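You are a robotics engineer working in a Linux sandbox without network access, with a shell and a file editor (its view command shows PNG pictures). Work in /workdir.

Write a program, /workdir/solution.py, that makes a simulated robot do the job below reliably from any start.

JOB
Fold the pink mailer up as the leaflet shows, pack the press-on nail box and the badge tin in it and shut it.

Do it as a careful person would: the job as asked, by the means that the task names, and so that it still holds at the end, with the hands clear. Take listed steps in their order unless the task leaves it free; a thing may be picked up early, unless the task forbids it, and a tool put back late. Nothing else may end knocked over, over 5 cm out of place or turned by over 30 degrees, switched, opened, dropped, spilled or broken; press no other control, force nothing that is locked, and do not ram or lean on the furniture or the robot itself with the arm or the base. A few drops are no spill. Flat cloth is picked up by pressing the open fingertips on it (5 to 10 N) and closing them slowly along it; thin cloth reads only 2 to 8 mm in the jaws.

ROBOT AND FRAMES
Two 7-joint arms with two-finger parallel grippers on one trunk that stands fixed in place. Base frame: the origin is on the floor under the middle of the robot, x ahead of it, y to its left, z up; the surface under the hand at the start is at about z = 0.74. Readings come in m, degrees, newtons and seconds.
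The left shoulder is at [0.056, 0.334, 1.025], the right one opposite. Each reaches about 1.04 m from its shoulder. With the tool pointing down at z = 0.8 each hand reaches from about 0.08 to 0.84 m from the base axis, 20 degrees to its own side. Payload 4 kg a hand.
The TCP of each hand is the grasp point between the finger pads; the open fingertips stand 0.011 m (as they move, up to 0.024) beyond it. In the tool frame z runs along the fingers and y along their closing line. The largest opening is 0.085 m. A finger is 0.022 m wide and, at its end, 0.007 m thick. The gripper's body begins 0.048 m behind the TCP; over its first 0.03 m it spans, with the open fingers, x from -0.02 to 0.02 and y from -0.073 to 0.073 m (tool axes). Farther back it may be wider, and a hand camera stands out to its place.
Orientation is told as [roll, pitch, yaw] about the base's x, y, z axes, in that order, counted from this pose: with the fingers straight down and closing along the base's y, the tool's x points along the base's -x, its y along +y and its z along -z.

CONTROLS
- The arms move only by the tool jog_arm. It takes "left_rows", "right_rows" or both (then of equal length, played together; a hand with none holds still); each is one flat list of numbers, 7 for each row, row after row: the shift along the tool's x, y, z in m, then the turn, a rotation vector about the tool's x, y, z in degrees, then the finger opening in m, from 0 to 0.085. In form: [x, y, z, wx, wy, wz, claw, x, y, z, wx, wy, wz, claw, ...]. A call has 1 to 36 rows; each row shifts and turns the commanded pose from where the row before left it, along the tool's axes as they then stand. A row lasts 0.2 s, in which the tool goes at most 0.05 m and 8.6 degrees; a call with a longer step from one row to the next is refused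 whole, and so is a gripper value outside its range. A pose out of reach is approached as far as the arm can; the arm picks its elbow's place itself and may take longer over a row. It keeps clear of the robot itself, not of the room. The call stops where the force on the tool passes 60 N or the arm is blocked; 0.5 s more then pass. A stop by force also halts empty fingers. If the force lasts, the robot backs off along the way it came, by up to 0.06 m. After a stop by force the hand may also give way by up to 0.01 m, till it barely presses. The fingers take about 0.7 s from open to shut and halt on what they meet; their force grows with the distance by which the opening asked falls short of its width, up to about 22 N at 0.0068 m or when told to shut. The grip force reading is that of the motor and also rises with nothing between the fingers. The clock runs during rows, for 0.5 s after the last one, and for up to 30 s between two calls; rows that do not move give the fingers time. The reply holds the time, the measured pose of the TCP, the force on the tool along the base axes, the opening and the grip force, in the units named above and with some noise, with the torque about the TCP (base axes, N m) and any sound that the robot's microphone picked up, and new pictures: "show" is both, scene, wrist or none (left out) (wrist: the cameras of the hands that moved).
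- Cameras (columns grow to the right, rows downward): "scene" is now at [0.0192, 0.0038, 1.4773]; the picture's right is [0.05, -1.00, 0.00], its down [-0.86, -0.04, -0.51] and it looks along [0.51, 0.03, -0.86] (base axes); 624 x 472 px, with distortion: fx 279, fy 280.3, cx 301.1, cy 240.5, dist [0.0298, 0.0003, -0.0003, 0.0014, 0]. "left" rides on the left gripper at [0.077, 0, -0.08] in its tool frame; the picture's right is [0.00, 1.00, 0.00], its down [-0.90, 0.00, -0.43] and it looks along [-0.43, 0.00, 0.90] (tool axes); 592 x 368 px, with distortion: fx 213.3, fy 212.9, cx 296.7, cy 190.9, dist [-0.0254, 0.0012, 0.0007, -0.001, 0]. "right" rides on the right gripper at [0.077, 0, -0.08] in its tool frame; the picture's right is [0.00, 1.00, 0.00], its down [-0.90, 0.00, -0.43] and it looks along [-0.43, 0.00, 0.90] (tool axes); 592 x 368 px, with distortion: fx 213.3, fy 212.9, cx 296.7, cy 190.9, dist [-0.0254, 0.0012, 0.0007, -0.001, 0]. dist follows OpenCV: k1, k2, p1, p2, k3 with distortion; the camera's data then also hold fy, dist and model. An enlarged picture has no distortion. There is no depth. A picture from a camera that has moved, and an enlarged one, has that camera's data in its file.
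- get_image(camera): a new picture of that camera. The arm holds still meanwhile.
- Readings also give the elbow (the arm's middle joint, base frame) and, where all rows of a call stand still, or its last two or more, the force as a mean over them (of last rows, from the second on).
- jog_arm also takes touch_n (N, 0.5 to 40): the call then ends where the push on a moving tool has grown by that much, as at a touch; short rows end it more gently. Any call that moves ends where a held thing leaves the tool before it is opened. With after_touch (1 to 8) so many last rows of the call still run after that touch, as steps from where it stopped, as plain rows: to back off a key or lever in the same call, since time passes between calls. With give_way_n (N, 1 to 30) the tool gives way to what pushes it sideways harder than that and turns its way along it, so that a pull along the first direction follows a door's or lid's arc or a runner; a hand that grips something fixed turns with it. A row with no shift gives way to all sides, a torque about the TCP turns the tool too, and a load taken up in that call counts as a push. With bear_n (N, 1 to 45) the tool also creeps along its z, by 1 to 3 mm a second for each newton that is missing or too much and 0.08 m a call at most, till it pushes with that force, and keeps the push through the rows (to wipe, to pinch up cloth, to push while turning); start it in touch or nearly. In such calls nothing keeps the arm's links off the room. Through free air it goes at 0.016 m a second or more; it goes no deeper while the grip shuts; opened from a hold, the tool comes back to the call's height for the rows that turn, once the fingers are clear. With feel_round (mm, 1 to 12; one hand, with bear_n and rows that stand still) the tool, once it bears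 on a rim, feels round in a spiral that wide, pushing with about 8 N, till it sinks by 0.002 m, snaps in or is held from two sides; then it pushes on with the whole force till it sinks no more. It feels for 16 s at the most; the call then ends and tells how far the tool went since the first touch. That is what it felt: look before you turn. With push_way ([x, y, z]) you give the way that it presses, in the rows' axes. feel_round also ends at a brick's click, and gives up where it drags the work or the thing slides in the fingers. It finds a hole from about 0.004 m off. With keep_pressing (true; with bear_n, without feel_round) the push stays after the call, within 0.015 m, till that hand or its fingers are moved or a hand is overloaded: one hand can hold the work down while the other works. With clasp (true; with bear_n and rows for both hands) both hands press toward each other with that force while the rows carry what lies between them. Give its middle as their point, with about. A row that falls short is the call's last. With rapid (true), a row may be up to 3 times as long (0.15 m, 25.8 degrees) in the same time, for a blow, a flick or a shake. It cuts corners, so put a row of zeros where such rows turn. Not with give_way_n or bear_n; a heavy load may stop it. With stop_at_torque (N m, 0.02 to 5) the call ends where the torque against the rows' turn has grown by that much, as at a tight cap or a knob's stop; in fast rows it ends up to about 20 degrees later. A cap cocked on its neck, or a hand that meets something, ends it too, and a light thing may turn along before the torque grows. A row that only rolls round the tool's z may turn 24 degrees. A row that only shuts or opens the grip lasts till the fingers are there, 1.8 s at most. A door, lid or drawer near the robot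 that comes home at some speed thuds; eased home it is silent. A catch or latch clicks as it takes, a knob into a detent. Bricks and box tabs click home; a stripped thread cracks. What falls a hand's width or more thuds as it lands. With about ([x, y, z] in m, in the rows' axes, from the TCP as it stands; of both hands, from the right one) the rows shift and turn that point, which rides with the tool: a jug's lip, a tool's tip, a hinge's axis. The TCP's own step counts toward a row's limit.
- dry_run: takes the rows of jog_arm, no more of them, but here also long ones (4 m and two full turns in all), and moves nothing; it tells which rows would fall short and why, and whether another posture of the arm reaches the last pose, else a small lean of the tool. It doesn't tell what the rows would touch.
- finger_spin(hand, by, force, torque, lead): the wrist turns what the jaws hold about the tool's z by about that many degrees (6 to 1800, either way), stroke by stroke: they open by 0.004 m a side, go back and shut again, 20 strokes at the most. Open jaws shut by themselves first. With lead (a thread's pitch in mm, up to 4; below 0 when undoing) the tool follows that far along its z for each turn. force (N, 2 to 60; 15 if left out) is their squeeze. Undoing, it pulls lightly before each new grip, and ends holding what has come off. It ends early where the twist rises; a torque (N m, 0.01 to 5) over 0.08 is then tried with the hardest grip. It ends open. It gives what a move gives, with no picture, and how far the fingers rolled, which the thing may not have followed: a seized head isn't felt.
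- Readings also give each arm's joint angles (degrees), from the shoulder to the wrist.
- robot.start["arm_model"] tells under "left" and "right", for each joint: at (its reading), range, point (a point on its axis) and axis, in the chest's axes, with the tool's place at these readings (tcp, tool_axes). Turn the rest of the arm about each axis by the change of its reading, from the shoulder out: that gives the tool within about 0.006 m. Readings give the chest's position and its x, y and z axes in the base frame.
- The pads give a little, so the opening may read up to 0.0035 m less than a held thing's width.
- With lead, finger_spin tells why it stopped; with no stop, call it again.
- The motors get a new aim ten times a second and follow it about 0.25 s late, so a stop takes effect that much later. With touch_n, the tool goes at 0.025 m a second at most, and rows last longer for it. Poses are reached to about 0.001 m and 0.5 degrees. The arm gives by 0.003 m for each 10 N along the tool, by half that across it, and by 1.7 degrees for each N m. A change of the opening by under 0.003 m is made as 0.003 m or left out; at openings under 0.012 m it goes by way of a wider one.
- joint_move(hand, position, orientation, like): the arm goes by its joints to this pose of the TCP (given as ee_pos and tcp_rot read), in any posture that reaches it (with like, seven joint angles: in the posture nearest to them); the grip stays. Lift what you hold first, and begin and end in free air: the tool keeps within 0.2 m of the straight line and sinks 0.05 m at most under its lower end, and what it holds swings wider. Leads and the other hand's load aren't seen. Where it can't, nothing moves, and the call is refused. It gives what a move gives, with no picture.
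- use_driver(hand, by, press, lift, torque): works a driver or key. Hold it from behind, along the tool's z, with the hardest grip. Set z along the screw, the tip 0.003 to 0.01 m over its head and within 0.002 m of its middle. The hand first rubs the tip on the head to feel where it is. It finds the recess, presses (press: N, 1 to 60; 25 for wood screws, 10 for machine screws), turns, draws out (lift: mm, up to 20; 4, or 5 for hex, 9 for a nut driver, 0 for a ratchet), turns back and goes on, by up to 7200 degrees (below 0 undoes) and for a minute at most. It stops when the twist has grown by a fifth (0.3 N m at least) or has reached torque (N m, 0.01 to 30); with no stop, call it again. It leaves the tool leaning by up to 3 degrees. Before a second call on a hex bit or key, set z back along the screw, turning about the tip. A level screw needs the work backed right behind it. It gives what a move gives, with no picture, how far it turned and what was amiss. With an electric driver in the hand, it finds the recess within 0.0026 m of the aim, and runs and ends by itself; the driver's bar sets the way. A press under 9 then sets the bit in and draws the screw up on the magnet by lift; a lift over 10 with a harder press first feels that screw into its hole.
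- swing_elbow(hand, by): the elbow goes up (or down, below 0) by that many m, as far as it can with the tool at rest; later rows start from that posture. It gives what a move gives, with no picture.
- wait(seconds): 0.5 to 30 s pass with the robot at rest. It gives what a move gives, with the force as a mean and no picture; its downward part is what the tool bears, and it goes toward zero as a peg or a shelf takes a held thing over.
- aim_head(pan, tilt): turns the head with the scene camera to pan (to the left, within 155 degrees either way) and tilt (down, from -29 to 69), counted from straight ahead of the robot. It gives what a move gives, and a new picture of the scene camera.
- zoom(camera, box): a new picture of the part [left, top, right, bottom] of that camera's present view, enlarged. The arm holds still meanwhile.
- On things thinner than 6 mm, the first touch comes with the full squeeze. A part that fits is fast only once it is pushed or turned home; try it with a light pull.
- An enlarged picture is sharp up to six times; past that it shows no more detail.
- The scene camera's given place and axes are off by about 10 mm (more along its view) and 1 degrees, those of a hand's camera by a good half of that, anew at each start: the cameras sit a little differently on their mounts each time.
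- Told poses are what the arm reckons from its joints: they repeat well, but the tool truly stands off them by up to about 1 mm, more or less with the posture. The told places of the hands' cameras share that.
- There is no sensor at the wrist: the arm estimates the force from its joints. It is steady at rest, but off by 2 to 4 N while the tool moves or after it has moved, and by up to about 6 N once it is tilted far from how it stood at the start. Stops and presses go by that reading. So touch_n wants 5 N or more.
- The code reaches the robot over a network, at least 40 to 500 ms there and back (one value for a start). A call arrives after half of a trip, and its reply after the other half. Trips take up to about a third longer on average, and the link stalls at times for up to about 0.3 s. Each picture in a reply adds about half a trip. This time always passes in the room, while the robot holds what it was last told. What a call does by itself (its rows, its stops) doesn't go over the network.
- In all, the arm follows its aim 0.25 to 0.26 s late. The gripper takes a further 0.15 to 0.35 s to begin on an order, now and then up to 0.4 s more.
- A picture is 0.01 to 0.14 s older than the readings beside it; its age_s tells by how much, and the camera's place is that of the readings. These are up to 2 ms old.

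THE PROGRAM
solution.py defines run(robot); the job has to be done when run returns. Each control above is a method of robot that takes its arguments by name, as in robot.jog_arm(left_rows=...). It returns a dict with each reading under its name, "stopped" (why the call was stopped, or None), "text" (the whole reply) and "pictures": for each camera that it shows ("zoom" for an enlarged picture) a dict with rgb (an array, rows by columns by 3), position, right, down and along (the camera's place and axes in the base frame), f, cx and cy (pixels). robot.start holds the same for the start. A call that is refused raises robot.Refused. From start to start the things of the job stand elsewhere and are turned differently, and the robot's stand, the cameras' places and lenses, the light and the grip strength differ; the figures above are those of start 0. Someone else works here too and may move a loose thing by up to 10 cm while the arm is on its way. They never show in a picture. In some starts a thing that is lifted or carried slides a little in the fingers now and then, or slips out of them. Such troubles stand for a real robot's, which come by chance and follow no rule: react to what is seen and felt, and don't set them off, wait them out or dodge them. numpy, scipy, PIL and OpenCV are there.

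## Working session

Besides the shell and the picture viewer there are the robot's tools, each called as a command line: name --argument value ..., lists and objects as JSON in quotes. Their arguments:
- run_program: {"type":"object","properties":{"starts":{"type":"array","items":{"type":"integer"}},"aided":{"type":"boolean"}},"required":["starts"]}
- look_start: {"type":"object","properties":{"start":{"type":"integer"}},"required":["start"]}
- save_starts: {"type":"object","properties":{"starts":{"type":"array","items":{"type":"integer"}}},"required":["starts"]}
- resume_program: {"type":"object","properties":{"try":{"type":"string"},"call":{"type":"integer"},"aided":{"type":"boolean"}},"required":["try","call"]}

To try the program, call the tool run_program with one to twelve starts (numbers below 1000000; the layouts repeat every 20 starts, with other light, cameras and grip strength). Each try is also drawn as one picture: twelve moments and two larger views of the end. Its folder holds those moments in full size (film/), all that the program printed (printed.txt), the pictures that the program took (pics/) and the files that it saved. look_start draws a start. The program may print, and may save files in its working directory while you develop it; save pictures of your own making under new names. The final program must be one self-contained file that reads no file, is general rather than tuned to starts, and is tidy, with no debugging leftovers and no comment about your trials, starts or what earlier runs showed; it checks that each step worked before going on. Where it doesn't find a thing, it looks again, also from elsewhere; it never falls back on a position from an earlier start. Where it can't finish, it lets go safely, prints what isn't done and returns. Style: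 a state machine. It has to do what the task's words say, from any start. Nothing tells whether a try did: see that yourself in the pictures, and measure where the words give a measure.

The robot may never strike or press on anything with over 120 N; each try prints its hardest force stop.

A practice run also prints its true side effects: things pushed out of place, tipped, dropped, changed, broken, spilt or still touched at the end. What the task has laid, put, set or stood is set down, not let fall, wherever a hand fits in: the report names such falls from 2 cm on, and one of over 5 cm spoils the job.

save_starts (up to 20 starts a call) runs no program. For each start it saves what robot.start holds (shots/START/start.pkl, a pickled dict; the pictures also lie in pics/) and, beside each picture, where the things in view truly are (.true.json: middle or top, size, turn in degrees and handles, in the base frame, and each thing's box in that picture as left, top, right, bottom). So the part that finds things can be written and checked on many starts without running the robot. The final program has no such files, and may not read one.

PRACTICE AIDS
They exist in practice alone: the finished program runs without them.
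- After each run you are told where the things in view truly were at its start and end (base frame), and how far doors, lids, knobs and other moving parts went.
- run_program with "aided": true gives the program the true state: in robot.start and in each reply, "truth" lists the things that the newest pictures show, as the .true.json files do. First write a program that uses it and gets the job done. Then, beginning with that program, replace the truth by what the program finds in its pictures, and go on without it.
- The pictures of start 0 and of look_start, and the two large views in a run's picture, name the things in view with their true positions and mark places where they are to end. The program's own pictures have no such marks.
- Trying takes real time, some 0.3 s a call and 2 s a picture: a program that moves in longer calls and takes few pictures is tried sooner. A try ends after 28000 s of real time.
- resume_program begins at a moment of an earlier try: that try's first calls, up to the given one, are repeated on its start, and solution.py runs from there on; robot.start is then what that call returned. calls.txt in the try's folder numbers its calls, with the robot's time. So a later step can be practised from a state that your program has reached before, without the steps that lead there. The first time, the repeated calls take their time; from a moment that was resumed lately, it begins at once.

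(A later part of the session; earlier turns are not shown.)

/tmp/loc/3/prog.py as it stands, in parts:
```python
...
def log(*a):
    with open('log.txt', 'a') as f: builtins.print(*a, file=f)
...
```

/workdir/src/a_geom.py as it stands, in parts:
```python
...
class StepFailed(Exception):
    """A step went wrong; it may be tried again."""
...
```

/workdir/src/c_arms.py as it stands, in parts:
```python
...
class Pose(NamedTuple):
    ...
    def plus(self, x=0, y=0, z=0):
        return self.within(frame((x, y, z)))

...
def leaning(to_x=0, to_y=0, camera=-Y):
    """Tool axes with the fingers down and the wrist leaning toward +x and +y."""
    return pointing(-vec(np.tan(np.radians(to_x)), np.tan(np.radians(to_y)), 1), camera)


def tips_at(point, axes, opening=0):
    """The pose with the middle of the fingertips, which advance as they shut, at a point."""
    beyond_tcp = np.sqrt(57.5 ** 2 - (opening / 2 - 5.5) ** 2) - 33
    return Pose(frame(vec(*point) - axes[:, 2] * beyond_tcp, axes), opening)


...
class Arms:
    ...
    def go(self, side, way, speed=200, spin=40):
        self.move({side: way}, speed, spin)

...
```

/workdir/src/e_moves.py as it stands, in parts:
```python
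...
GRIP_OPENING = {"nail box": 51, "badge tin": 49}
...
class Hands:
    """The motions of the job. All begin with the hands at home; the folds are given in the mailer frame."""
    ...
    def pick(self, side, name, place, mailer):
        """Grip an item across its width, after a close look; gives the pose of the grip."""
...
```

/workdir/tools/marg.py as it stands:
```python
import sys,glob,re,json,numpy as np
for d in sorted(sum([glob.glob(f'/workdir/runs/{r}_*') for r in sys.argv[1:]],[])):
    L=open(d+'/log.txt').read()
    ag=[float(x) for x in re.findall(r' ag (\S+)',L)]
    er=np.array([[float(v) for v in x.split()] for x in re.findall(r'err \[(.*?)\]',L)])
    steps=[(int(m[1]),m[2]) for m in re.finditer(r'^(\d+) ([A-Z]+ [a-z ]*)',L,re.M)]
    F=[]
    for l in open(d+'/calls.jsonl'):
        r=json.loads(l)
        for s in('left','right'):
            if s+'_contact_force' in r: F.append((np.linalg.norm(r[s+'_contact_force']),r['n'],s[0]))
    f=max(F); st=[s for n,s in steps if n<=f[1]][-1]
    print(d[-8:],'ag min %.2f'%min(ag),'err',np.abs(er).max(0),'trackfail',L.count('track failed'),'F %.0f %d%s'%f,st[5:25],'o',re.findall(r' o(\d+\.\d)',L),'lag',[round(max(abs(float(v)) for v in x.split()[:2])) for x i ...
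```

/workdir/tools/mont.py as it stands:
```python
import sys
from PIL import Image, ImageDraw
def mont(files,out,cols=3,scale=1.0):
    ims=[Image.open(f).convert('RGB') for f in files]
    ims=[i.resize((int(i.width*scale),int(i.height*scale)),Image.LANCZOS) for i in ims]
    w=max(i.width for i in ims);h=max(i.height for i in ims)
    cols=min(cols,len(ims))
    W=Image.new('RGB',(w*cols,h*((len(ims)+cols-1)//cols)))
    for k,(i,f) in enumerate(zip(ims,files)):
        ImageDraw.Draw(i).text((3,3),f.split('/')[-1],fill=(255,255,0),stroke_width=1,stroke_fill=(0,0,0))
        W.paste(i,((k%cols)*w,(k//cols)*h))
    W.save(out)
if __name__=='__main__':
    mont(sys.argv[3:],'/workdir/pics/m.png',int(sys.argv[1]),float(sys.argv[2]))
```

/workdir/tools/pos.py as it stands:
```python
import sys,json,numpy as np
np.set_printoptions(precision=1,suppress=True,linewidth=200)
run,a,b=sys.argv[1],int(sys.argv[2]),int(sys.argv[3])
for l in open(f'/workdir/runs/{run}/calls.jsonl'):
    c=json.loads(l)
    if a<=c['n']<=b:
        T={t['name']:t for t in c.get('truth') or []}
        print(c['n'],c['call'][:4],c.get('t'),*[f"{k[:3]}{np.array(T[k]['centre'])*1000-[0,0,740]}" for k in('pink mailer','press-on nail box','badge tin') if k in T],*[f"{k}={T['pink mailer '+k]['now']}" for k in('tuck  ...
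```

run_program --starts '[203,207,210,211,212,214,218,219]' --aided true

```text
start 203: the program ran to its end; ended at 855 s after 434 calls; force stops 0; side effects: none; picture: runs/048_start203/film.png
truly, at the start (base frame, m): pink mailer middle [0.544, 0.036, 0.741], turned 106.0 degrees; press-on nail box middle [0.494, 0.432, 0.749], turned -27.0 degrees; pink mailer inside top [0.54, 0.035, 0.743], turned 106.0 degrees; badge tin middle [0.504, -0.225, 0.749], turned -86.0 degrees; pink mailer left back ear middle [0.5, -0.094, 0.741], turned to 0.0 degrees (shut 90.0, open 0.0); pink mailer left inner wall middle [0.596, -0.143, 0.741], turned to -0.0 degrees (shut 90.0, open 0.0); pink mailer left wall top middle [0.588, -0.112, 0.741], turned to -0.0 degrees (shut 90.0, open 0.0); pink mailer left outer wall middle [0.578, -0.081, 0.741], turned to -0.0 degrees (shut 90.0, open 0.0); pink mailer left lid wing middle [0.42, -0.108, 0.741], turned to 0.0 degrees (shut 90.0, open 0.0); pink mailer left front ear middle [0.651, -0.049, 0.741], turned to -0.0 degrees (shut 90.0, open 0.0); pink mailer right inner wall middle [0.491, 0.215, 0.741], turned to -0.0 degrees (shut 90.0, open 0.0); pink mailer back wall middle [0.466, 0.013, 0.741], turned to -0.0 degrees (shut 90.0, open 0.0); pink mailer right wall top middle [0.5, 0.185, 0.741], turned to -0.0 degrees (shut 90.0, open 0.0); pink mailer lid middle [0.391, -0.009, 0.741], turned to -0.0 degrees (shut 90.0, open 0.0); pink mailer right outer wall middle [0.509, 0.154, 0.741], turned to -0.0 degrees (shut 90.0, open 0.0); pink mailer right back ear middle [0.436, 0.122, 0.741], turned to 0.0 degrees (shut 90.0, open 0.0)
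truly, at the end (base frame, m): pink mailer middle [0.427, 0.001, 0.741], turned -90.0 degrees; press-on nail box middle [0.43, 0.036, 0.752], turned -180.0 degrees; pink mailer left wall top middle [0.426, 0.091, 0.8], turned to 80.5 degrees (shut 90.0, open 0.0); pink mailer right wall top middle [0.427, -0.089, 0.8], turned to 80.8 degrees (shut 90.0, open 0.0); pink mailer left outer wall middle [0.426, 0.094, 0.771], turned to 89.6 degrees (shut 90.0, open 0.0); pink mailer right outer wall middle [0.427, -0.093, 0.771], turned to 89.6 degrees (shut 90.0, open 0.0); pink mailer left front ear middle [0.397, 0.091, 0.769], turned to 89.4 degrees (shut 90.0, open 0.0); pink mailer right front ear middle [0.398, -0.089, 0.769], turned to 89.4 degrees (shut 90.0, open 0.0); pink mailer left inner wall middle [0.426, 0.087, 0.772], turned to 98.7 degrees (shut 90.0, open 0.0); pink mailer right inner wall middle [0.427, -0.085, 0.772], turned to 98.4 degrees (shut 90.0, open 0.0); pink mailer left lid wing middle [0.427, 0.08, 0.776], turned to 96.6 degrees (shut 90.0, open 0.0); pink mailer right lid wing middle [0.428, -0.079, 0.776], turned to 96.7 degrees (shut 90.0, open 0.0)
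truly, parts that move: pink mailer left back ear turns from 90 (shut) to 0 (open) degrees: 0 at the start, -21.9 to 154.9 on the way, 89.5 at the end; pink mailer left inner wall turns from 90 (shut) to 0 (open) degrees: -0 at the start, -0 to 109.4 on the way, 98.7 at the end; pink mailer left wall top turns from 90 (shut) to 0 (open) degrees: -0 at the start, -0 to 95.2 on the way, 80.5 at the end; pink mailer left outer wall turns from 90 (shut) to 0 (open) degrees: -0 at the start, -0 to 90.5 on the way, 89.6 at the end; pink mailer left lid wing turns from 90 (shut) to 0 (open) degrees: 0 at the start, -0.1 to 166 on the way, 96.6 at the end; pink mailer left front ear turns from 90 (shut) to 0 (open) degrees: -0 at the start, -27.9 to 154 on the way, 89.4 at the end; pink mailer right inner wall turns from 90 (shut) to 0 (open) degrees: -0 at the start, -0 to 109.4 on the way, 98.4 at the end; pink mailer back wall turns from 90 (shut) to 0 (open) degrees: -0 at the start, -0 to 145.9 on the way, 91.3 at the end
The mailer is folded, packed and shut.

start 207: the program ran to its end; ended at 805 s after 377 calls; force stops 0; side effects: none; picture: runs/048_start207/film.png
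truly, at the start (base frame, m): pink mailer middle [0.473, 0.16, 0.741], turned -94.0 degrees; press-on nail box middle [0.531, 0.457, 0.749], turned -81.0 degrees; pink mailer inside top [0.477, 0.159, 0.743], turned -94.0 degrees; badge tin middle [0.572, -0.171, 0.749], turned -69.0 degrees; pink mailer left inner wall middle [0.487, 0.346, 0.741], turned to -0.0 degrees (shut 90.0, open 0.0); pink mailer right inner wall middle [0.46, -0.026, 0.741], turned to -0.0 degrees (shut 90.0, open 0.0); pink mailer right wall top middle [0.462, 0.005, 0.741], turned to -0.0 degrees (shut 90.0, open 0.0); pink mailer left wall top middle [0.485, 0.314, 0.741], turned to -0.0 degrees (shut 90.0, open 0.0); pink mailer right outer wall middle [0.464, 0.038, 0.741], turned to -0.0 degrees (shut 90.0, open 0.0); pink mailer left outer wall middle [0.483, 0.282, 0.741], turned to -0.0 degrees (shut 90.0, open 0.0); pink mailer right front ear middle [0.386, 0.054, 0.741], turned to -0.0 degrees (shut 90.0, open 0.0); pink mailer right back ear middle [0.544, 0.042, 0.741], turned to 0.0 degrees (shut 90.0, open 0.0); pink mailer left back ear middle [0.561, 0.266, 0.741], turned to 0.0 degrees (shut 90.0, open 0.0); pink mailer left front ear middle [0.403, 0.278, 0.741], turned to -0.0 degrees (shut 90.0, open 0.0); pink mailer right lid wing middle [0.625, 0.045, 0.741], turned to 0.0 degrees (shut 90.0, open 0.0); pink mailer left lid wing middle [0.64, 0.251, 0.741], turned to 0.0 degrees (shut 90.0, open 0.0)
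truly, at the end (base frame, m): pink mailer middle [0.419, -0.003, 0.741], turned -91.0 degrees; press-on nail box middle [0.424, 0.036, 0.752], turned 178.0 degrees; pink mailer right wall top middle [0.418, -0.093, 0.8], turned to 82.9 degrees (shut 90.0, open 0.0); pink mailer left wall top middle [0.421, 0.087, 0.8], turned to 82.3 degrees (shut 90.0, open 0.0); pink mailer right outer wall middle [0.418, -0.097, 0.771], turned to 89.6 degrees (shut 90.0, open 0.0); pink mailer right front ear middle [0.388, -0.093, 0.769], turned to 89.4 degrees (shut 90.0, open 0.0); pink mailer left outer wall middle [0.421, 0.091, 0.771], turned to 89.6 degrees (shut 90.0, open 0.0); pink mailer right inner wall middle [0.418, -0.089, 0.772], turned to 96.4 degrees (shut 90.0, open 0.0); pink mailer left front ear middle [0.392, 0.088, 0.769], turned to 89.4 degrees (shut 90.0, open 0.0); pink mailer right lid wing middle [0.419, -0.083, 0.776], turned to 95.5 degrees (shut 90.0, open 0.0); pink mailer left inner wall middle [0.421, 0.083, 0.772], turned to 96.9 degrees (shut 90.0, open 0.0); pink mailer left lid wing middle [0.422, 0.077, 0.776], turned to 94.2 degrees (shut 90.0, open 0.0)
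truly, parts that move: pink mailer left inner wall turns from 90 (shut) to 0 (open) degrees: -0 at the start, -0 to 109.3 on the way, 96.9 at the end; pink mailer right inner wall turns from 90 (shut) to 0 (open) degrees: -0 at the start, -0 to 109.2 on the way, 96.4 at the end; pink mailer right wall top turns from 90 (shut) to 0 (open) degrees: -0 at the start, -0 to 99 on the way, 82.9 at the end; pink mailer left wall top turns from 90 (shut) to 0 (open) degrees: -0 at the start, -0 to 95.8 on the way, 82.3 at the end; pink mailer right outer wall turns from 90 (shut) to 0 (open) degrees: -0 at the start, -0 to 90.6 on the way, 89.6 at the end; pink mailer left outer wall turns from 90 (shut) to 0 (open) degrees: -0 at the start, -0 to 90.5 on the way, 89.6 at the end; pink mailer right front ear turns from 90 (shut) to 0 (open) degrees: -0 at the start, -27.9 to 159.4 on the way, 89.4 at the end; pink mailer right back ear turns from 90 (shut) to 0 (open) degrees: 0 at the start, -24.9 to 149.5 on the way, 89.5 at the end
The mailer is folded, packed and shut.

start 210: the program ran to its end; ended at 846 s after 381 calls; force stops 0; side effects: none; picture: runs/048_start210/film.png
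truly, at the start (base frame, m): pink mailer middle [0.43, 0.021, 0.741], turned -99.0 degrees; press-on nail box middle [0.508, 0.313, 0.749], turned -88.0 degrees; pink mailer inside top [0.434, 0.02, 0.743], turned -99.0 degrees; badge tin middle [0.512, -0.272, 0.749], turned -86.0 degrees; pink mailer right inner wall middle [0.4, -0.163, 0.741], turned to -0.0 degrees (shut 90.0, open 0.0); pink mailer right back ear middle [0.49, -0.103, 0.741], turned to 0.0 degrees (shut 90.0, open 0.0); pink mailer right wall top middle [0.405, -0.132, 0.741], turned to -0.0 degrees (shut 90.0, open 0.0); pink mailer right lid wing middle [0.571, -0.107, 0.741], turned to 0.0 degrees (shut 90.0, open 0.0); pink mailer right outer wall middle [0.41, -0.1, 0.741], turned to -0.0 degrees (shut 90.0, open 0.0); pink mailer left inner wall middle [0.46, 0.205, 0.741], turned to -0.0 degrees (shut 90.0, open 0.0); pink mailer left wall top middle [0.455, 0.173, 0.741], turned to -0.0 degrees (shut 90.0, open 0.0); pink mailer left outer wall middle [0.45, 0.142, 0.741], turned to -0.0 degrees (shut 90.0, open 0.0); pink mailer left back ear middle [0.526, 0.119, 0.741], turned to 0.0 degrees (shut 90.0, open 0.0); pink mailer left front ear middle [0.37, 0.144, 0.741], turned to -0.0 degrees (shut 90.0, open 0.0); pink mailer right front ear middle [0.334, -0.078, 0.741], turned to -0.0 degrees (shut 90.0, open 0.0); pink mailer back wall middle [0.51, 0.008, 0.741], turned to -0.0 degrees (shut 90.0, open 0.0)
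truly, at the end (base frame, m): pink mailer middle [0.424, 0.0, 0.741], turned -90.0 degrees; press-on nail box middle [0.427, 0.037, 0.752], turned -178.0 degrees; pink mailer right wall top middle [0.425, -0.09, 0.8], turned to 81.1 degrees (shut 90.0, open 0.0); pink mailer left wall top middle [0.424, 0.09, 0.8], turned to 81.2 degrees (shut 90.0, open 0.0); pink mailer right outer wall middle [0.425, -0.094, 0.771], turned to 89.6 degrees (shut 90.0, open 0.0); pink mailer left outer wall middle [0.424, 0.093, 0.771], turned to 89.6 degrees (shut 90.0, open 0.0); pink mailer right front ear middle [0.395, -0.09, 0.769], turned to 89.4 degrees (shut 90.0, open 0.0); pink mailer left front ear middle [0.395, 0.09, 0.769], turned to 89.4 degrees (shut 90.0, open 0.0); pink mailer right inner wall middle [0.425, -0.087, 0.772], turned to 98.1 degrees (shut 90.0, open 0.0); pink mailer left inner wall middle [0.424, 0.086, 0.772], turned to 98.0 degrees (shut 90.0, open 0.0); pink mailer right lid wing middle [0.426, -0.08, 0.776], turned to 96.6 degrees (shut 90.0, open 0.0); pink mailer left lid wing middle [0.425, 0.08, 0.776], turned to 96.2 degrees (shut 90.0, open 0.0)
truly, parts that move: pink mailer right inner wall turns from 90 (shut) to 0 (open) degrees: -0 at the start, -0 to 109.2 on the way, 98.1 at the end; pink mailer right back ear turns from 90 (shut) to 0 (open) degrees: 0 at the start, -23.2 to 155.1 on the way, 89.5 at the end; pink mailer right wall top turns from 90 (shut) to 0 (open) degrees: -0 at the start, -0 to 99.1 on the way, 81.1 at the end; pink mailer right lid wing turns from 90 (shut) to 0 (open) degrees: 0 at the start, -0.4 to 165.4 on the way, 96.6 at the end; pink mailer right outer wall turns from 90 (shut) to 0 (open) degrees: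 -0 at the start, -0 to 90.5 on the way, 89.6 at the end; pink mailer left inner wall turns from 90 (shut) to 0 (open) degrees: -0 at the start, -0 to 109.7 on the way, 98 at the end; pink mailer left wall top turns from 90 (shut) to 0 (open) degrees: -0 at the start, -0 to 96.7 on the way, 81.2 at the end; pink mailer left outer wall turns from 90 (shut) to 0 (open) degrees: -0 at the start, -0 to 90.5 on the way, 89.6 at the end
The mailer is folded, packed and shut.

start 211: the program ran to its end; ended at 804 s after 385 calls; force stops 0; side effects: none; picture: runs/048_start211/film.png
truly, at the start (base frame, m): pink mailer middle [0.535, -0.089, 0.741], turned -128.0 degrees; press-on nail box middle [0.615, 0.33, 0.749], turned 71.0 degrees; pink mailer inside top [0.538, -0.092, 0.743], turned -128.0 degrees; badge tin middle [0.622, -0.37, 0.749], turned -95.0 degrees; pink mailer left front ear middle [0.541, 0.048, 0.741], turned to -0.0 degrees (shut 90.0, open 0.0); pink mailer left wall top middle [0.629, 0.033, 0.741], turned to -0.0 degrees (shut 90.0, open 0.0); pink mailer left inner wall middle [0.649, 0.058, 0.741], turned to -0.0 degrees (shut 90.0, open 0.0); pink mailer left outer wall middle [0.61, 0.008, 0.741], turned to -0.0 degrees (shut 90.0, open 0.0); pink mailer right inner wall middle [0.421, -0.237, 0.741], turned to -0.0 degrees (shut 90.0, open 0.0); pink mailer right wall top middle [0.44, -0.212, 0.741], turned to -0.0 degrees (shut 90.0, open 0.0); pink mailer right back ear middle [0.528, -0.227, 0.741], turned to 0.0 degrees (shut 90.0, open 0.0); pink mailer right outer wall middle [0.46, -0.186, 0.741], turned to -0.0 degrees (shut 90.0, open 0.0); pink mailer front wall middle [0.471, -0.04, 0.741],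 turned to 0.0 degrees (shut 90.0, open 0.0); pink mailer right lid wing middle [0.598, -0.269, 0.741], turned to 0.0 degrees (shut 90.0, open 0.0); pink mailer right front ear middle [0.403, -0.13, 0.741], turned to -0.0 degrees (shut 90.0, open 0.0); pink mailer left back ear middle [0.666, -0.049, 0.741], turned to 0.0 degrees (shut 90.0, open 0.0)
truly, at the end (base frame, m): pink mailer middle [0.481, -0.001, 0.741], turned -91.0 degrees; press-on nail box middle [0.486, 0.036, 0.752], turned -1.0 degrees; pink mailer right wall top middle [0.48, -0.091, 0.8], turned to 81.4 degrees (shut 90.0, open 0.0); pink mailer left wall top middle [0.482, 0.089, 0.8], turned to 80.3 degrees (shut 90.0, open 0.0); pink mailer right front ear middle [0.451, -0.091, 0.769], turned to 89.4 degrees (shut 90.0, open 0.0); pink mailer left front ear middle [0.453, 0.089, 0.769], turned to 89.4 degrees (shut 90.0, open 0.0); pink mailer right outer wall middle [0.48, -0.095, 0.771], turned to 89.6 degrees (shut 90.0, open 0.0); pink mailer left outer wall middle [0.482, 0.092, 0.771], turned to 89.6 degrees (shut 90.0, open 0.0); pink mailer right inner wall middle [0.48, -0.088, 0.772], turned to 97.9 degrees (shut 90.0, open 0.0); pink mailer left inner wall middle [0.482, 0.085, 0.772], turned to 98.9 degrees (shut 90.0, open 0.0); pink mailer right lid wing middle [0.481, -0.08, 0.776], turned to 98.3 degrees (shut 90.0, open 0.0); pink mailer left lid wing middle [0.483, 0.077, 0.776], turned to 98.9 degrees (shut 90.0, open 0.0)
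truly, parts that move: pink mailer left front ear turns from 90 (shut) to 0 (open) degrees: -0 at the start, -27.9 to 152.2 on the way, 89.4 at the end; pink mailer left wall top turns from 90 (shut) to 0 (open) degrees: -0 at the start, -0 to 92.6 on the way, 80.3 at the end; pink mailer left inner wall turns from 90 (shut) to 0 (open) degrees: -0 at the start, -0 to 109.3 on the way, 98.9 at the end; pink mailer left outer wall turns from 90 (shut) to 0 (open) degrees: -0 at the start, -0 to 90.6 on the way, 89.6 at the end; pink mailer right inner wall turns from 90 (shut) to 0 (open) degrees: -0 at the start, -0 to 108.9 on the way, 97.9 at the end; pink mailer right wall top turns from 90 (shut) to 0 (open) degrees: -0 at the start, -0 to 99.3 on the way, 81.4 at the end; pink mailer right back ear turns from 90 (shut) to 0 (open) degrees: 0 at the start, -20.6 to 155.9 on the way, 89.5 at the end; pink mailer right outer wall turns from 90 (shut) to 0 (open) degrees: -0 at the start, -0 to 90.6 on the way, 89.6 at the end
The mailer is folded, packed and shut.

start 212: the program ran to its end; ended at 865 s after 427 calls; force stops 0; side effects: none; picture: runs/048_start212/film.png
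truly, at the start (base frame, m): pink mailer middle [0.61, 0.084, 0.741], turned 106.0 degrees; press-on nail box middle [0.558, 0.399, 0.749], turned 49.0 degrees; pink mailer inside top [0.607, 0.083, 0.743], turned 106.0 degrees; badge tin middle [0.585, -0.276, 0.749], turned -113.0 degrees; pink mailer right inner wall middle [0.559, 0.263, 0.741], turned to -0.0 degrees (shut 90.0, open 0.0); pink mailer right wall top middle [0.568, 0.233, 0.741], turned to -0.0 degrees (shut 90.0, open 0.0); pink mailer right back ear middle [0.504, 0.171, 0.741], turned to 0.0 degrees (shut 90.0, open 0.0); pink mailer right outer wall middle [0.577, 0.202, 0.741], turned to -0.0 degrees (shut 90.0, open 0.0); pink mailer right lid wing middle [0.429, 0.139, 0.741], turned to 0.0 degrees (shut 90.0, open 0.0); pink mailer right front ear middle [0.656, 0.214, 0.741], turned to -0.0 degrees (shut 90.0, open 0.0); pink mailer left lid wing middle [0.485, -0.059, 0.741], turned to 0.0 degrees (shut 90.0, open 0.0); pink mailer back wall middle [0.533, 0.062, 0.741], turned to -0.0 degrees (shut 90.0, open 0.0); pink mailer left back ear middle [0.565, -0.046, 0.741], turned to 0.0 degrees (shut 90.0, open 0.0); pink mailer lid middle [0.457, 0.04, 0.741], turned to -0.0 degrees (shut 90.0, open 0.0); pink mailer tuck flap middle [0.385, 0.02, 0.741], turned to -0.0 degrees (shut 90.0, open 0.0); pink mailer front wall middle [0.688, 0.106, 0.741], turned to 0.0 degrees (shut 90.0, open 0.0)
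truly, at the end (base frame, m): pink mailer middle [0.425, -0.003, 0.741], turned -89.0 degrees; press-on nail box middle [0.427, 0.037, 0.752], turned 1.0 degrees; pink mailer right wall top middle [0.426, -0.093, 0.8], turned to 80.4 degrees (shut 90.0, open 0.0); pink mailer left wall top middle [0.424, 0.088, 0.8], turned to 80.8 degrees (shut 90.0, open 0.0); pink mailer right outer wall middle [0.426, -0.096, 0.771], turned to 89.6 degrees (shut 90.0, open 0.0); pink mailer right front ear middle [0.396, -0.093, 0.769], turned to 89.4 degrees (shut 90.0, open 0.0); pink mailer left outer wall middle [0.424, 0.091, 0.771], turned to 89.6 degrees (shut 90.0, open 0.0); pink mailer left front ear middle [0.395, 0.087, 0.769], turned to 89.4 degrees (shut 90.0, open 0.0); pink mailer right inner wall middle [0.426, -0.089, 0.772], turned to 98.8 degrees (shut 90.0, open 0.0); pink mailer left inner wall middle [0.424, 0.084, 0.772], turned to 98.4 degrees (shut 90.0, open 0.0); pink mailer right lid wing middle [0.427, -0.082, 0.776], turned to 96.3 degrees (shut 90.0, open 0.0); pink mailer left lid wing middle [0.425, 0.077, 0.776], turned to 96.8 degrees (shut 90.0, open 0.0)
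truly, parts that move: pink mailer right inner wall turns from 90 (shut) to 0 (open) degrees: -0 at the start, -0 to 109.4 on the way, 98.8 at the end; pink mailer right wall top turns from 90 (shut) to 0 (open) degrees: -0 at the start, -0 to 99.1 on the way, 80.4 at the end; pink mailer right back ear turns from 90 (shut) to 0 (open) degrees: 0 at the start, -24.7 to 155.3 on the way, 89.5 at the end; pink mailer right outer wall turns from 90 (shut) to 0 (open) degrees: -0 at the start, -0 to 90.6 on the way, 89.6 at the end; pink mailer right lid wing turns from 90 (shut) to 0 (open) degrees: 0 at the start, 0 to 164.5 on the way, 96.3 at the end; pink mailer right front ear turns from 90 (shut) to 0 (open) degrees: -0 at the start, -27.9 to 154.8 on the way, 89.4 at the end; pink mailer left lid wing turns from 90 (shut) to 0 (open) degrees: 0 at the start, -0.4 to 166.9 on the way, 96.8 at the end; pink mailer back wall turns from 90 (shut) to 0 (open) degrees: -0 at the start, -0 to 147 on the way, 91.3 at the end
The mailer is folded, packed and shut.

start 214: the program ran to its end; ended at 812 s after 377 calls; force stops 0; side effects: none; picture: runs/048_start214/film.png
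truly, at the start (base frame, m): pink mailer middle [0.415, -0.12, 0.741], turned -78.0 degrees; press-on nail box middle [0.555, 0.221, 0.749], turned 160.0 degrees; pink mailer inside top [0.419, -0.119, 0.743], turned -78.0 degrees; badge tin middle [0.519, -0.399, 0.749], turned -130.0 degrees; pink mailer right inner wall middle [0.454, -0.303, 0.741], turned to -0.0 degrees (shut 90.0, open 0.0); pink mailer left lid wing middle [0.551, 0.013, 0.741], turned to 0.0 degrees (shut 90.0, open 0.0); pink mailer left back ear middle [0.47, 0.006, 0.741], turned to 0.0 degrees (shut 90.0, open 0.0); pink mailer right wall top middle [0.447, -0.272, 0.741], turned to -0.0 degrees (shut 90.0, open 0.0); pink mailer right outer wall middle [0.441, -0.24, 0.741], turned to -0.0 degrees (shut 90.0, open 0.0); pink mailer lid middle [0.571, -0.087, 0.741], turned to -0.0 degrees (shut 90.0, open 0.0); pink mailer left wall top middle [0.384, 0.031, 0.741], turned to -0.0 degrees (shut 90.0, open 0.0); pink mailer right back ear middle [0.516, -0.214, 0.741], turned to 0.0 degrees (shut 90.0, open 0.0); pink mailer left inner wall middle [0.377, 0.062, 0.741], turned to -0.0 degrees (shut 90.0, open 0.0); pink mailer left outer wall middle [0.39, 0.0, 0.741], turned to -0.0 degrees (shut 90.0, open 0.0); pink mailer tuck flap middle [0.645, -0.072, 0.741], turned to -0.0 degrees (shut 90.0, open 0.0); pink mailer back wall middle [0.494, -0.104, 0.741], turned to -0.0 degrees (shut 90.0, open 0.0)
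truly, at the end (base frame, m): pink mailer middle [0.431, 0.003, 0.741], turned -91.0 degrees; press-on nail box middle [0.436, 0.041, 0.752], turned 179.0 degrees; pink mailer left wall top middle [0.432, 0.093, 0.8], turned to 80.4 degrees (shut 90.0, open 0.0); pink mailer right wall top middle [0.43, -0.088, 0.8], turned to 81.4 degrees (shut 90.0, open 0.0); pink mailer left outer wall middle [0.432, 0.096, 0.771], turned to 89.6 degrees (shut 90.0, open 0.0); pink mailer left front ear middle [0.403, 0.093, 0.769], turned to 89.4 degrees (shut 90.0, open 0.0); pink mailer right outer wall middle [0.43, -0.091, 0.771], turned to 89.6 degrees (shut 90.0, open 0.0); pink mailer left inner wall middle [0.432, 0.089, 0.772], turned to 98.8 degrees (shut 90.0, open 0.0); pink mailer right front ear middle [0.4, -0.087, 0.769], turned to 89.4 degrees (shut 90.0, open 0.0); pink mailer left lid wing middle [0.433, 0.082, 0.776], turned to 98.5 degrees (shut 90.0, open 0.0); pink mailer right inner wall middle [0.43, -0.084, 0.772], turned to 97.8 degrees (shut 90.0, open 0.0); pink mailer right lid wing middle [0.431, -0.077, 0.776], turned to 97.3 degrees (shut 90.0, open 0.0)
truly, parts that move: pink mailer right inner wall turns from 90 (shut) to 0 (open) degrees: -0 at the start, -0 to 108.6 on the way, 97.8 at the end; pink mailer left lid wing turns from 90 (shut) to 0 (open) degrees: 0 at the start, -1.5 to 168.2 on the way, 98.5 at the end; pink mailer left back ear turns from 90 (shut) to 0 (open) degrees: 0 at the start, -24 to 158.8 on the way, 89.5 at the end; pink mailer right wall top turns from 90 (shut) to 0 (open) degrees: -0 at the start, -0 to 99.1 on the way, 81.4 at the end; pink mailer right outer wall turns from 90 (shut) to 0 (open) degrees: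 -0 at the start, -0 to 90.6 on the way, 89.6 at the end; pink mailer lid turns from 90 (shut) to 0 (open) degrees: -0 at the start, -2.8 to 91.5 on the way, 91.5 at the end; pink mailer left wall top turns from 90 (shut) to 0 (open) degrees: -0 at the start, -0 to 93.1 on the way, 80.4 at the end; pink mailer right back ear turns from 90 (shut) to 0 (open) degrees: 0 at the start, -24 to 155.5 on the way, 89.5 at the end
The mailer is folded, packed and shut.

start 218: the program ran to its end; ended at 769 s after 402 calls; force stops 0; side effects: none; picture: runs/048_start218/film.png
truly, at the start (base frame, m): pink mailer middle [0.386, 0.053, 0.741], turned -51.0 degrees; press-on nail box middle [0.502, 0.409, 0.749], turned -97.0 degrees; pink mailer inside top [0.389, 0.056, 0.743], turned -51.0 degrees; badge tin middle [0.484, -0.238, 0.749], turned -120.0 degrees; pink mailer right inner wall middle [0.503, -0.091, 0.741], turned to -0.0 degrees (shut 90.0, open 0.0); pink mailer right wall top middle [0.483, -0.067, 0.741], turned to -0.0 degrees (shut 90.0, open 0.0); pink mailer right outer wall middle [0.463, -0.042, 0.741], turned to -0.0 degrees (shut 90.0, open 0.0); pink mailer right back ear middle [0.518, 0.016, 0.741], turned to 0.0 degrees (shut 90.0, open 0.0); pink mailer right front ear middle [0.395, -0.084, 0.741], turned to -0.0 degrees (shut 90.0, open 0.0); pink mailer right lid wing middle [0.575, 0.074, 0.741], turned to 0.0 degrees (shut 90.0, open 0.0); leaflet middle [0.754, 0.084, 0.873], turned -94.0 degrees; pink mailer left lid wing middle [0.444, 0.234, 0.741], turned to 0.0 degrees (shut 90.0, open 0.0); pink mailer back wall middle [0.448, 0.104, 0.741], turned to -0.0 degrees (shut 90.0, open 0.0); pink mailer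 front wall middle [0.323, 0.002, 0.741], turned to 0.0 degrees (shut 90.0, open 0.0); pink mailer left back ear middle [0.376, 0.19, 0.741], turned to 0.0 degrees (shut 90.0, open 0.0); pink mailer lid middle [0.509, 0.154, 0.741], turned to -0.0 degrees (shut 90.0, open 0.0)
truly, at the end (base frame, m): pink mailer middle [0.427, 0.0, 0.741], turned -86.0 degrees; press-on nail box middle [0.428, 0.039, 0.752], turned -176.0 degrees; pink mailer left wall top middle [0.421, 0.09, 0.8], turned to 80.1 degrees (shut 90.0, open 0.0); pink mailer right wall top middle [0.433, -0.09, 0.8], turned to 81.1 degrees (shut 90.0, open 0.0); pink mailer left outer wall middle [0.421, 0.094, 0.771], turned to 89.6 degrees (shut 90.0, open 0.0); pink mailer right front ear middle [0.404, -0.091, 0.769], turned to 89.4 degrees (shut 90.0, open 0.0); pink mailer left front ear middle [0.392, 0.088, 0.769], turned to 89.4 degrees (shut 90.0, open 0.0); pink mailer right outer wall middle [0.433, -0.093, 0.771], turned to 89.6 degrees (shut 90.0, open 0.0); pink mailer left inner wall middle [0.422, 0.087, 0.772], turned to 99.1 degrees (shut 90.0, open 0.0); pink mailer right inner wall middle [0.433, -0.086, 0.772], turned to 98.1 degrees (shut 90.0, open 0.0); pink mailer left lid wing middle [0.423, 0.08, 0.776], turned to 96.8 degrees (shut 90.0, open 0.0); pink mailer right lid wing middle [0.433, -0.079, 0.776], turned to 96.7 degrees (shut 90.0, open 0.0)
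truly, parts that move: pink mailer right inner wall turns from 90 (shut) to 0 (open) degrees: -0 at the start, -0 to 109.8 on the way, 98.1 at the end; pink mailer right wall top turns from 90 (shut) to 0 (open) degrees: -0 at the start, -0 to 98.8 on the way, 81.1 at the end; pink mailer right outer wall turns from 90 (shut) to 0 (open) degrees: -0 at the start, -0.1 to 90.6 on the way, 89.6 at the end; pink mailer right back ear turns from 90 (shut) to 0 (open) degrees: 0 at the start, -21.6 to 157.6 on the way, 89.5 at the end; pink mailer right front ear turns from 90 (shut) to 0 (open) degrees: -0 at the start, -27.9 to 151.5 on the way, 89.4 at the end; pink mailer right lid wing turns from 90 (shut) to 0 (open) degrees: 0 at the start, -0.5 to 168.1 on the way, 96.7 at the end; pink mailer left lid wing turns from 90 (shut) to 0 (open) degrees: 0 at the start, 0 to 165.9 on the way, 96.8 at the end; pink mailer back wall turns from 90 (shut) to 0 (open) degrees: -0 at the start, -0 to 145.8 on the way, 91.2 at the end
The mailer is folded, packed and shut.

start 219: the program ran to its end; ended at 749 s after 370 calls; force stops 0; side effects: none; picture: runs/048_start219/film.png
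truly, at the start (base frame, m): pink mailer middle [0.489, -0.08, 0.741], turned -81.0 degrees; press-on nail box middle [0.525, 0.231, 0.749], turned 25.0 degrees; pink mailer inside top [0.493, -0.08, 0.743], turned -81.0 degrees; badge tin middle [0.537, -0.366, 0.749], turned -118.0 degrees; pink mailer right inner wall middle [0.519, -0.264, 0.741], turned to -0.0 degrees (shut 90.0, open 0.0); pink mailer left back ear middle [0.548, 0.044, 0.741], turned to 0.0 degrees (shut 90.0, open 0.0); pink mailer left inner wall middle [0.458, 0.103, 0.741], turned to -0.0 degrees (shut 90.0, open 0.0); pink mailer left wall top middle [0.463, 0.072, 0.741], turned to -0.0 degrees (shut 90.0, open 0.0); pink mailer right wall top middle [0.514, -0.233, 0.741], turned to -0.0 degrees (shut 90.0, open 0.0); pink mailer left outer wall middle [0.468, 0.041, 0.741], turned to -0.0 degrees (shut 90.0, open 0.0); pink mailer left lid wing middle [0.629, 0.048, 0.741], turned to 0.0 degrees (shut 90.0, open 0.0); pink mailer right outer wall middle [0.509, -0.201, 0.741], turned to -0.0 degrees (shut 90.0, open 0.0); pink mailer right front ear middle [0.429, -0.204, 0.741], turned to -0.0 degrees (shut 90.0, open 0.0); pink mailer left front ear middle [0.392, 0.018, 0.741], turned to -0.0 degrees (shut 90.0, open 0.0); pink mailer back wall middle [0.568, -0.067, 0.741], turned to -0.0 degrees (shut 90.0, open 0.0); pink mailer right back ear middle [0.585, -0.178, 0.741], turned to 0.0 degrees (shut 90.0, open 0.0)
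truly, at the end (base frame, m): pink mailer middle [0.423, 0.003, 0.741], turned -90.0 degrees; press-on nail box middle [0.427, 0.04, 0.752], turned 0.0 degrees; pink mailer left wall top middle [0.423, 0.094, 0.8], turned to 81.0 degrees (shut 90.0, open 0.0); pink mailer right wall top middle [0.424, -0.087, 0.8], turned to 80.4 degrees (shut 90.0, open 0.0); pink mailer left outer wall middle [0.423, 0.097, 0.771], turned to 89.6 degrees (shut 90.0, open 0.0); pink mailer left front ear middle [0.393, 0.093, 0.769], turned to 89.4 degrees (shut 90.0, open 0.0); pink mailer left inner wall middle [0.423, 0.09, 0.772], turned to 98.2 degrees (shut 90.0, open 0.0); pink mailer right outer wall middle [0.424, -0.09, 0.771], turned to 89.6 degrees (shut 90.0, open 0.0); pink mailer left lid wing middle [0.424, 0.083, 0.776], turned to 96.2 degrees (shut 90.0, open 0.0); pink mailer right front ear middle [0.394, -0.087, 0.769], turned to 89.4 degrees (shut 90.0, open 0.0); pink mailer right inner wall middle [0.424, -0.083, 0.772], turned to 98.8 degrees (shut 90.0, open 0.0); pink mailer right lid wing middle [0.425, -0.076, 0.776], turned to 96.7 degrees (shut 90.0, open 0.0)
truly, parts that move: pink mailer right inner wall turns from 90 (shut) to 0 (open) degrees: -0 at the start, -0 to 108.1 on the way, 98.8 at the end; pink mailer left back ear turns from 90 (shut) to 0 (open) degrees: 0 at the start, -23.8 to 154.5 on the way, 89.5 at the end; pink mailer left inner wall turns from 90 (shut) to 0 (open) degrees: -0 at the start, -0 to 109.2 on the way, 98.2 at the end; pink mailer left wall top turns from 90 (shut) to 0 (open) degrees: -0 at the start, -0 to 96.4 on the way, 81 at the end; pink mailer right wall top turns from 90 (shut) to 0 (open) degrees: -0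 at the start, -0 to 99.2 on the way, 80.4 at the end; pink mailer left outer wall turns from 90 (shut) to 0 (open) degrees: -0 at the start, -0 to 90.5 on the way, 89.6 at the end; pink mailer left lid wing turns from 90 (shut) to 0 (open) degrees: 0 at the start, -0.7 to 165.5 on the way, 96.2 at the end; pink mailer right outer wall turns from 90 (shut) to 0 (open) degrees: -0 at the start, -0 to 90.5 on the way, 89.6 at the end
The mailer is folded, packed and shut.
```

```bash
cd /workdir; python tools/marg.py 048; for d in runs/048_*; do grep " look " $d/log.txt | tail -1 | cut -c1-120; done; grep -h survey runs/048_*/log.txt
```

```text
start203 ag min 0.89 err [1.3 0.9 0.5] trackfail 0 F 40 164r fold the back wall o ['85.2', '85.2', '53.6', '54.0', '53.6'] lag [6, 4, 6, 6] 2
start207 ag min 0.83 err [3.7 3.9 1.2] trackfail 0 F 38 109r fold the back wall o ['85.1', '85.1', '53.3', '54.4', '52.4'] lag [6, 4, 8] 4
start210 ag min 0.89 err [0.8 1.  0.7] trackfail 0 F 39 99r raise the lid o ['85.3', '85.3', '54.0', '53.6', '54.0', '53.1'] lag [4, 5, 7, 6] 2
start211 ag min 0.83 err [2.8 1.2 1.1] trackfail 0 F 33 94r raise the lid o ['85.2', '85.2', '54.3', '52.5'] lag [5, 3, 6, 6] 3
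start212 ag min 0.86 err [0.8 1.3 0.9] trackfail 0 F 38 320l roll the right wall  o ['85.3', '85.3', '53.1', '54.5', '53.1'] lag [4, 5, 5, 6] 3
start214 ag min 0.89 err [1.9 1.6 1.2] trackfail 0 F 42 108r fold the back wall o ['85.3', '85.3', '54.9', '54.3', '53.6'] lag [5, 4, 7, 6] 4
start218 ag min 0.87 err [2.  1.3 1.1] trackfail 0 F 44 135r fold the back wall o ['85.1', '85.1', '52.5', '54.4', '52.5'] lag [7, 4, 6, 7] 5
start219 ag min 0.88 err [1.2 1.  0.5] trackfail 0 F 36 245r roll the left wall i o ['85.3', '85.3', '54.0', '54.0', '52.6'] lag [4, 5, 8, 6] 3
  look 434 854.5 [427.5   0.4 270.6] err [ 0.9 -0.6  0.3] FW=89 BW=92 L=85 TF=86 ag 0.92 0.95
  look 377 804.2 [416.7  -0.3 -91.9] err [-2.7  2.7 -1. ] FW=89 BW=92 L=86 TF=86 ag 0.83 0.82
  look 381 845.5 [424.6  -0.6 -89.4] err [ 0.3 -0.6  0.3] FW=89 BW=92 L=85 TF=86 ag 0.91 0.92
  look 385 803.4 [483.7  -1.3 -91.3] err [ 2.7 -0.  -0.7] FW=89 BW=93 L=85 TF=85 ag 0.88 0.94
  look 427 864.5 [425.1  -1.9 270.2] err [ 0.1  0.8 -0.4] FW=89 BW=92 L=90 TF=88 ag 0.86 0.91
  look 377 811.5 [432.1   1.6 -91.7] err [ 1.1 -1.1 -1. ] FW=89 BW=92 L=84 TF=86 ag 0.90 0.94
  look 402 768.5 [428.5   1.  -85.4] err [1.5 0.7 0.9] FW=89 BW=92 L=85 TF=86 ag 0.87 0.86
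  look 370 748.9 [423.8   2.8 -89.6] err [ 0.5 -0.5  0.1] FW=89 BW=93 L=85 TF=86 ag 0.88 0.88
survey 50.2 [543.9  36.2 106.6] [268. 721.] True
survey 58.5 [472.6 161.1 -95.2] [319. 760.] True
survey 56.5 [429.5  20.3 -98.7] [274. 712.] True
survey 52.4 [ 535.1  -89.3 -128.5] [373. 832.] True
survey 55.6 [610.3  84.  105.6] [319. 754.] True
survey 59.0 [ 414.1 -120.4  -79. ] [274. 721.] True
survey 46.5 [386.   52.7 -50. ] [223. 652.] True
survey 53.9 [488.5 -80.3 -80.4] [319. 769.] True
```

```bash
cd /workdir && cat > dev/drop.py <<'E'

_pack=Hands.pack
def pack(self, side, name, place, mailer):
    if not DROPS[name]: return _pack(self, side, name, place, mailer)
    way=DROPS[name].pop(0); log('DROP',name,way)
    def at(x, y, z, opening=GRIP_OPENING[name], lean=10):
        return tips_at((side * x, y, z), leaning(-side * lean, -15), opening)
    self.go(side, [self.pick(side, name, place, mailer).plus(z=15)], speed=80)
    self.arms.work = mailer.frame
    self.go(side, [at(190, -60, 23, lean=0)]+[at(*p) for p in way])
    self.arms.carrying=None; self.go(side,[66,66,66]); self.arms.trail.pop()
    raise StepFailed('test drop')
Hands.pack=pack
A=[(150,-70,90)]; B=A+[(85,-70,90)]; C=A+[(20,-70,90)]; D=C+[(20,-30,88)]; E_=C+[(20,3,85)]
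E
grep -n "PACK" -B1 runs/048_start210/log.txt | head -2 | cut -c1-100; echo 'DROPS={"nail box":[B,D],"badge tin":[B,D]}' > /tmp/d.py; n=$(grep "PACK" -B1 runs/048_start210/log.txt | head -1 | awk '{print $2}'); python tools/res.py 048_start210 $n 2 dev/drop.py /tmp/d.py
```

```text
41-  look 308 705.5 [433.2   0.9 -89.1] err [ 0.6 -0.5  0.6] FW=89 BW=89 L=0 RW=98/97 ag 0.91 0.33
42:309 PACK [array([504.3, 346.1,  92.7]), array([ 513.7, -315.4,    0. ])]
look 308 left 2 resume from 307
```

resume_program --try "048_start210" --call 307 --aided true

```text
start 210: the program ran to its end; ended at 845 s after 98 calls; force stops 0; side effects: none; picture: runs/049_start210/film.png
truly, at the start (base frame, m): pink mailer middle [0.43, 0.021, 0.741], turned -99.0 degrees; press-on nail box middle [0.508, 0.313, 0.749], turned -88.0 degrees; pink mailer inside top [0.434, 0.02, 0.743], turned -99.0 degrees; badge tin middle [0.512, -0.272, 0.749], turned -86.0 degrees; pink mailer right inner wall middle [0.4, -0.163, 0.741], turned to -0.0 degrees (shut 90.0, open 0.0); pink mailer right back ear middle [0.49, -0.103, 0.741], turned to 0.0 degrees (shut 90.0, open 0.0); pink mailer right wall top middle [0.405, -0.132, 0.741], turned to -0.0 degrees (shut 90.0, open 0.0); pink mailer right lid wing middle [0.571, -0.107, 0.741], turned to 0.0 degrees (shut 90.0, open 0.0); pink mailer right outer wall middle [0.41, -0.1, 0.741], turned to -0.0 degrees (shut 90.0, open 0.0); pink mailer left inner wall middle [0.46, 0.205, 0.741], turned to -0.0 degrees (shut 90.0, open 0.0); pink mailer left wall top middle [0.455, 0.173, 0.741], turned to -0.0 degrees (shut 90.0, open 0.0); pink mailer left outer wall middle [0.45, 0.142, 0.741], turned to -0.0 degrees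 (shut 90.0, open 0.0); pink mailer left back ear middle [0.526, 0.119, 0.741], turned to 0.0 degrees (shut 90.0, open 0.0); pink mailer left front ear middle [0.37, 0.144, 0.741], turned to -0.0 degrees (shut 90.0, open 0.0); pink mailer right front ear middle [0.334, -0.078, 0.741], turned to -0.0 degrees (shut 90.0, open 0.0); pink mailer back wall middle [0.51, 0.008, 0.741], turned to -0.0 degrees (shut 90.0, open 0.0)
truly, at the end (base frame, m): pink mailer middle [0.433, 0.001, 0.741], turned -90.0 degrees; press-on nail box middle [0.326, 0.15, 0.785], turned -107.0 degrees; pink mailer inside top [0.437, 0.001, 0.743], turned -90.0 degrees; badge tin middle [0.511, -0.318, 0.749], turned -86.0 degrees; pink mailer left lid wing middle [0.465, 0.081, 0.85], turned to 96.3 degrees (shut 90.0, open 0.0); pink mailer right lid wing middle [0.466, -0.078, 0.85], turned to 96.7 degrees (shut 90.0, open 0.0); pink mailer left wall top middle [0.432, 0.091, 0.8], turned to 81.2 degrees (shut 90.0, open 0.0); pink mailer right wall top middle [0.433, -0.089, 0.8], turned to 81.1 degrees (shut 90.0, open 0.0); pink mailer left outer wall middle [0.432, 0.095, 0.771], turned to 89.6 degrees (shut 90.0, open 0.0); pink mailer left front ear middle [0.403, 0.091, 0.769], turned to 89.4 degrees (shut 90.0, open 0.0); pink mailer right outer wall middle [0.433, -0.092, 0.771], turned to 89.6 degrees (shut 90.0, open 0.0); pink mailer right front ear middle [0.404, -0.089, 0.769], turned to 89.4 degrees (shut 90.0, open 0.0); pink mailer left inner wall middle [0.432, 0.088, 0.772], turned to 98.0 degrees (shut 90.0, open 0.0); pink mailer right inner wall middle [0.433, -0.085, 0.772], turned to 98.1 degrees (shut 90.0, open 0.0); pink mailer tuck flap middle [0.489, 0.002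, 0.925], turned to 1.3 degrees (shut 90.0, open 0.0)
truly, parts that move: pink mailer right inner wall turns from 90 (shut) to 0 (open) degrees: -0 at the start, -0 to 109.2 on the way, 98.1 at the end; pink mailer right back ear turns from 90 (shut) to 0 (open) degrees: 0 at the start, -23.2 to 155.1 on the way, 89.4 at the end; pink mailer right wall top turns from 90 (shut) to 0 (open) degrees: -0 at the start, -0 to 99.1 on the way, 81.1 at the end; pink mailer right lid wing turns from 90 (shut) to 0 (open) degrees: 0 at the start, -0.4 to 165.4 on the way, 96.7 at the end; pink mailer right outer wall turns from 90 (shut) to 0 (open) degrees: -0 at the start, -0 to 90.5 on the way, 89.6 at the end; pink mailer left inner wall turns from 90 (shut) to 0 (open) degrees: -0 at the start, -0 to 109.7 on the way, 98 at the end; pink mailer left wall top turns from 90 (shut) to 0 (open) degrees: -0 at the start, -0 to 96.7 on the way, 81.2 at the end; pink mailer left outer wall turns from 90 (shut) to 0 (open) degrees: -0 at the start, -0 to 90.5 on the way, 89.6 at the end
PACK: test drop
PACK: the nail box is not under the hand
PACK: the nail box is not under the hand
PACK: the nail box is not under the hand
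PACK: the nail box is not under the hand
Not done: fold the tuck flap, shut the lid, pack the badge tin, pack the nail box.
```

```bash
cd /workdir && cut -c1-170 runs/049_start210/log.txt | head -16; python tools/pos.py 049_start210 13 20; python tools/mont.py 3 0.8 $(ls runs/049_start210/pics/*.png | tail -6)
```

```text
4 PACK [array([504.1, 345.9,  92.5]), array([ 513.8, -315.5,    0. ])]
DROP nail box [(150, -70, 90), (85, -70, 90)]
PRINT 14 PACK: test drop
  look 22 741.9 [433.3   0.8 -89.1] err [ 0.6 -0.2  0.6] FW=89 BW=89 L=-2 TF=6 ag 0.94 0.94 o0.0 o0.0 lag[-0.4 -0.  -0.9] o54.0
  packed nail box None [array([-150.8, -105. ,   45. ])]
34 PACK [array([ 513.5, -315.5,    0. ]), array([302.4, 127.7, 172.8])]
DROP nail box [(150, -70, 90), (20, -70, 90), (20, -30, 88)]
PRINT 38 PACK: the nail box is not under the hand
  look 41 767.7 [433.3   0.8 -89.1] err [ 0.7 -0.2  0.6] FW=89 BW=89 L=-2 TF=6/1 ag 0.94 0.94
  packed nail box None [array([-150.9, -105. ,   45. ])]
53 PACK [array([ 513.5, -315.5,    0. ]), array([302.3, 128. , 173.1])]
PRINT 57 PACK: the nail box is not under the hand
  look 60 792.9 [433.3   0.8 -89.1] err [ 0.6 -0.2  0.6] FW=89 BW=89 L=-2 TF=6/1 ag 0.94 0.94
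  packed nail box None [array([-150.8, -105. ,   45. ])]
72 PACK [array([ 513.5, -315.5,    0. ]), array([302.3, 127.9, 172.9])]
PRINT 76 PACK: the nail box is not under the hand
13 jog_ 724.6 pin[433.   1.   1.] pre[362.  84.  94.] bad[ 511. -318.    9.] tuck flap=1.3 lid=-1.4 [0.6, 1.3, -2.1] [1.0, 0.4, -0.8]
14 jog_ 726.5 pin[433.   1.   1.] pre[343.  79.  45.] bad[ 511. -318.    9.] tuck flap=1.3 lid=-1.3 [0.2, 1.4, -1.5] [1.0, 0.4, -0.8]
15 jog_ 731.3 pin[433.   1.   1.] pre[326. 150.  45.] bad[ 511. -318.    9.] tuck flap=1.3 lid=-1.3 [-1.8, -1.2, -0.2] [0.9, 0.8, 0.5]
16 jog_ 732.5 pin[433.   1.   1.] pre[326. 150.  45.] bad[ 511. -318.    9.] tuck flap=1.3 lid=-1.3 [-0.6, 0.1, -0.6] [0.9, 0.9, 0.5]
17 jog_ 735.6 pin[433.   1.   1.] pre[326. 150.  45.] bad[ 511. -318.    9.] tuck flap=1.3 lid=-1.3 [-0.5, -0.4, -0.7] [0.8, 0.8, 0.4]
18 jog_ 737.4 pin[433.   1.   1.] pre[326. 150.  45.] bad[ 511. -318.    9.] tuck flap=1.3 lid=-1.3 [-0.3, -0.5, -0.8] [0.8, 0.8, 0.5]
19 jog_ 738.6 pin[433.   1.   1.] pre[326. 150.  45.] bad[ 511. -318.    9.] tuck flap=1.3 lid=-1.3 [-0.5, 0.4, -0.5] [0.9, 0.9, 0.5]
20 jog_ 740.9 pin[433.   1.   1.] pre[326. 150.  45.] bad[ 511. -318.    9.] [0.6, 0.7, -1.1] [1.0, 0.1, 0.2]
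```

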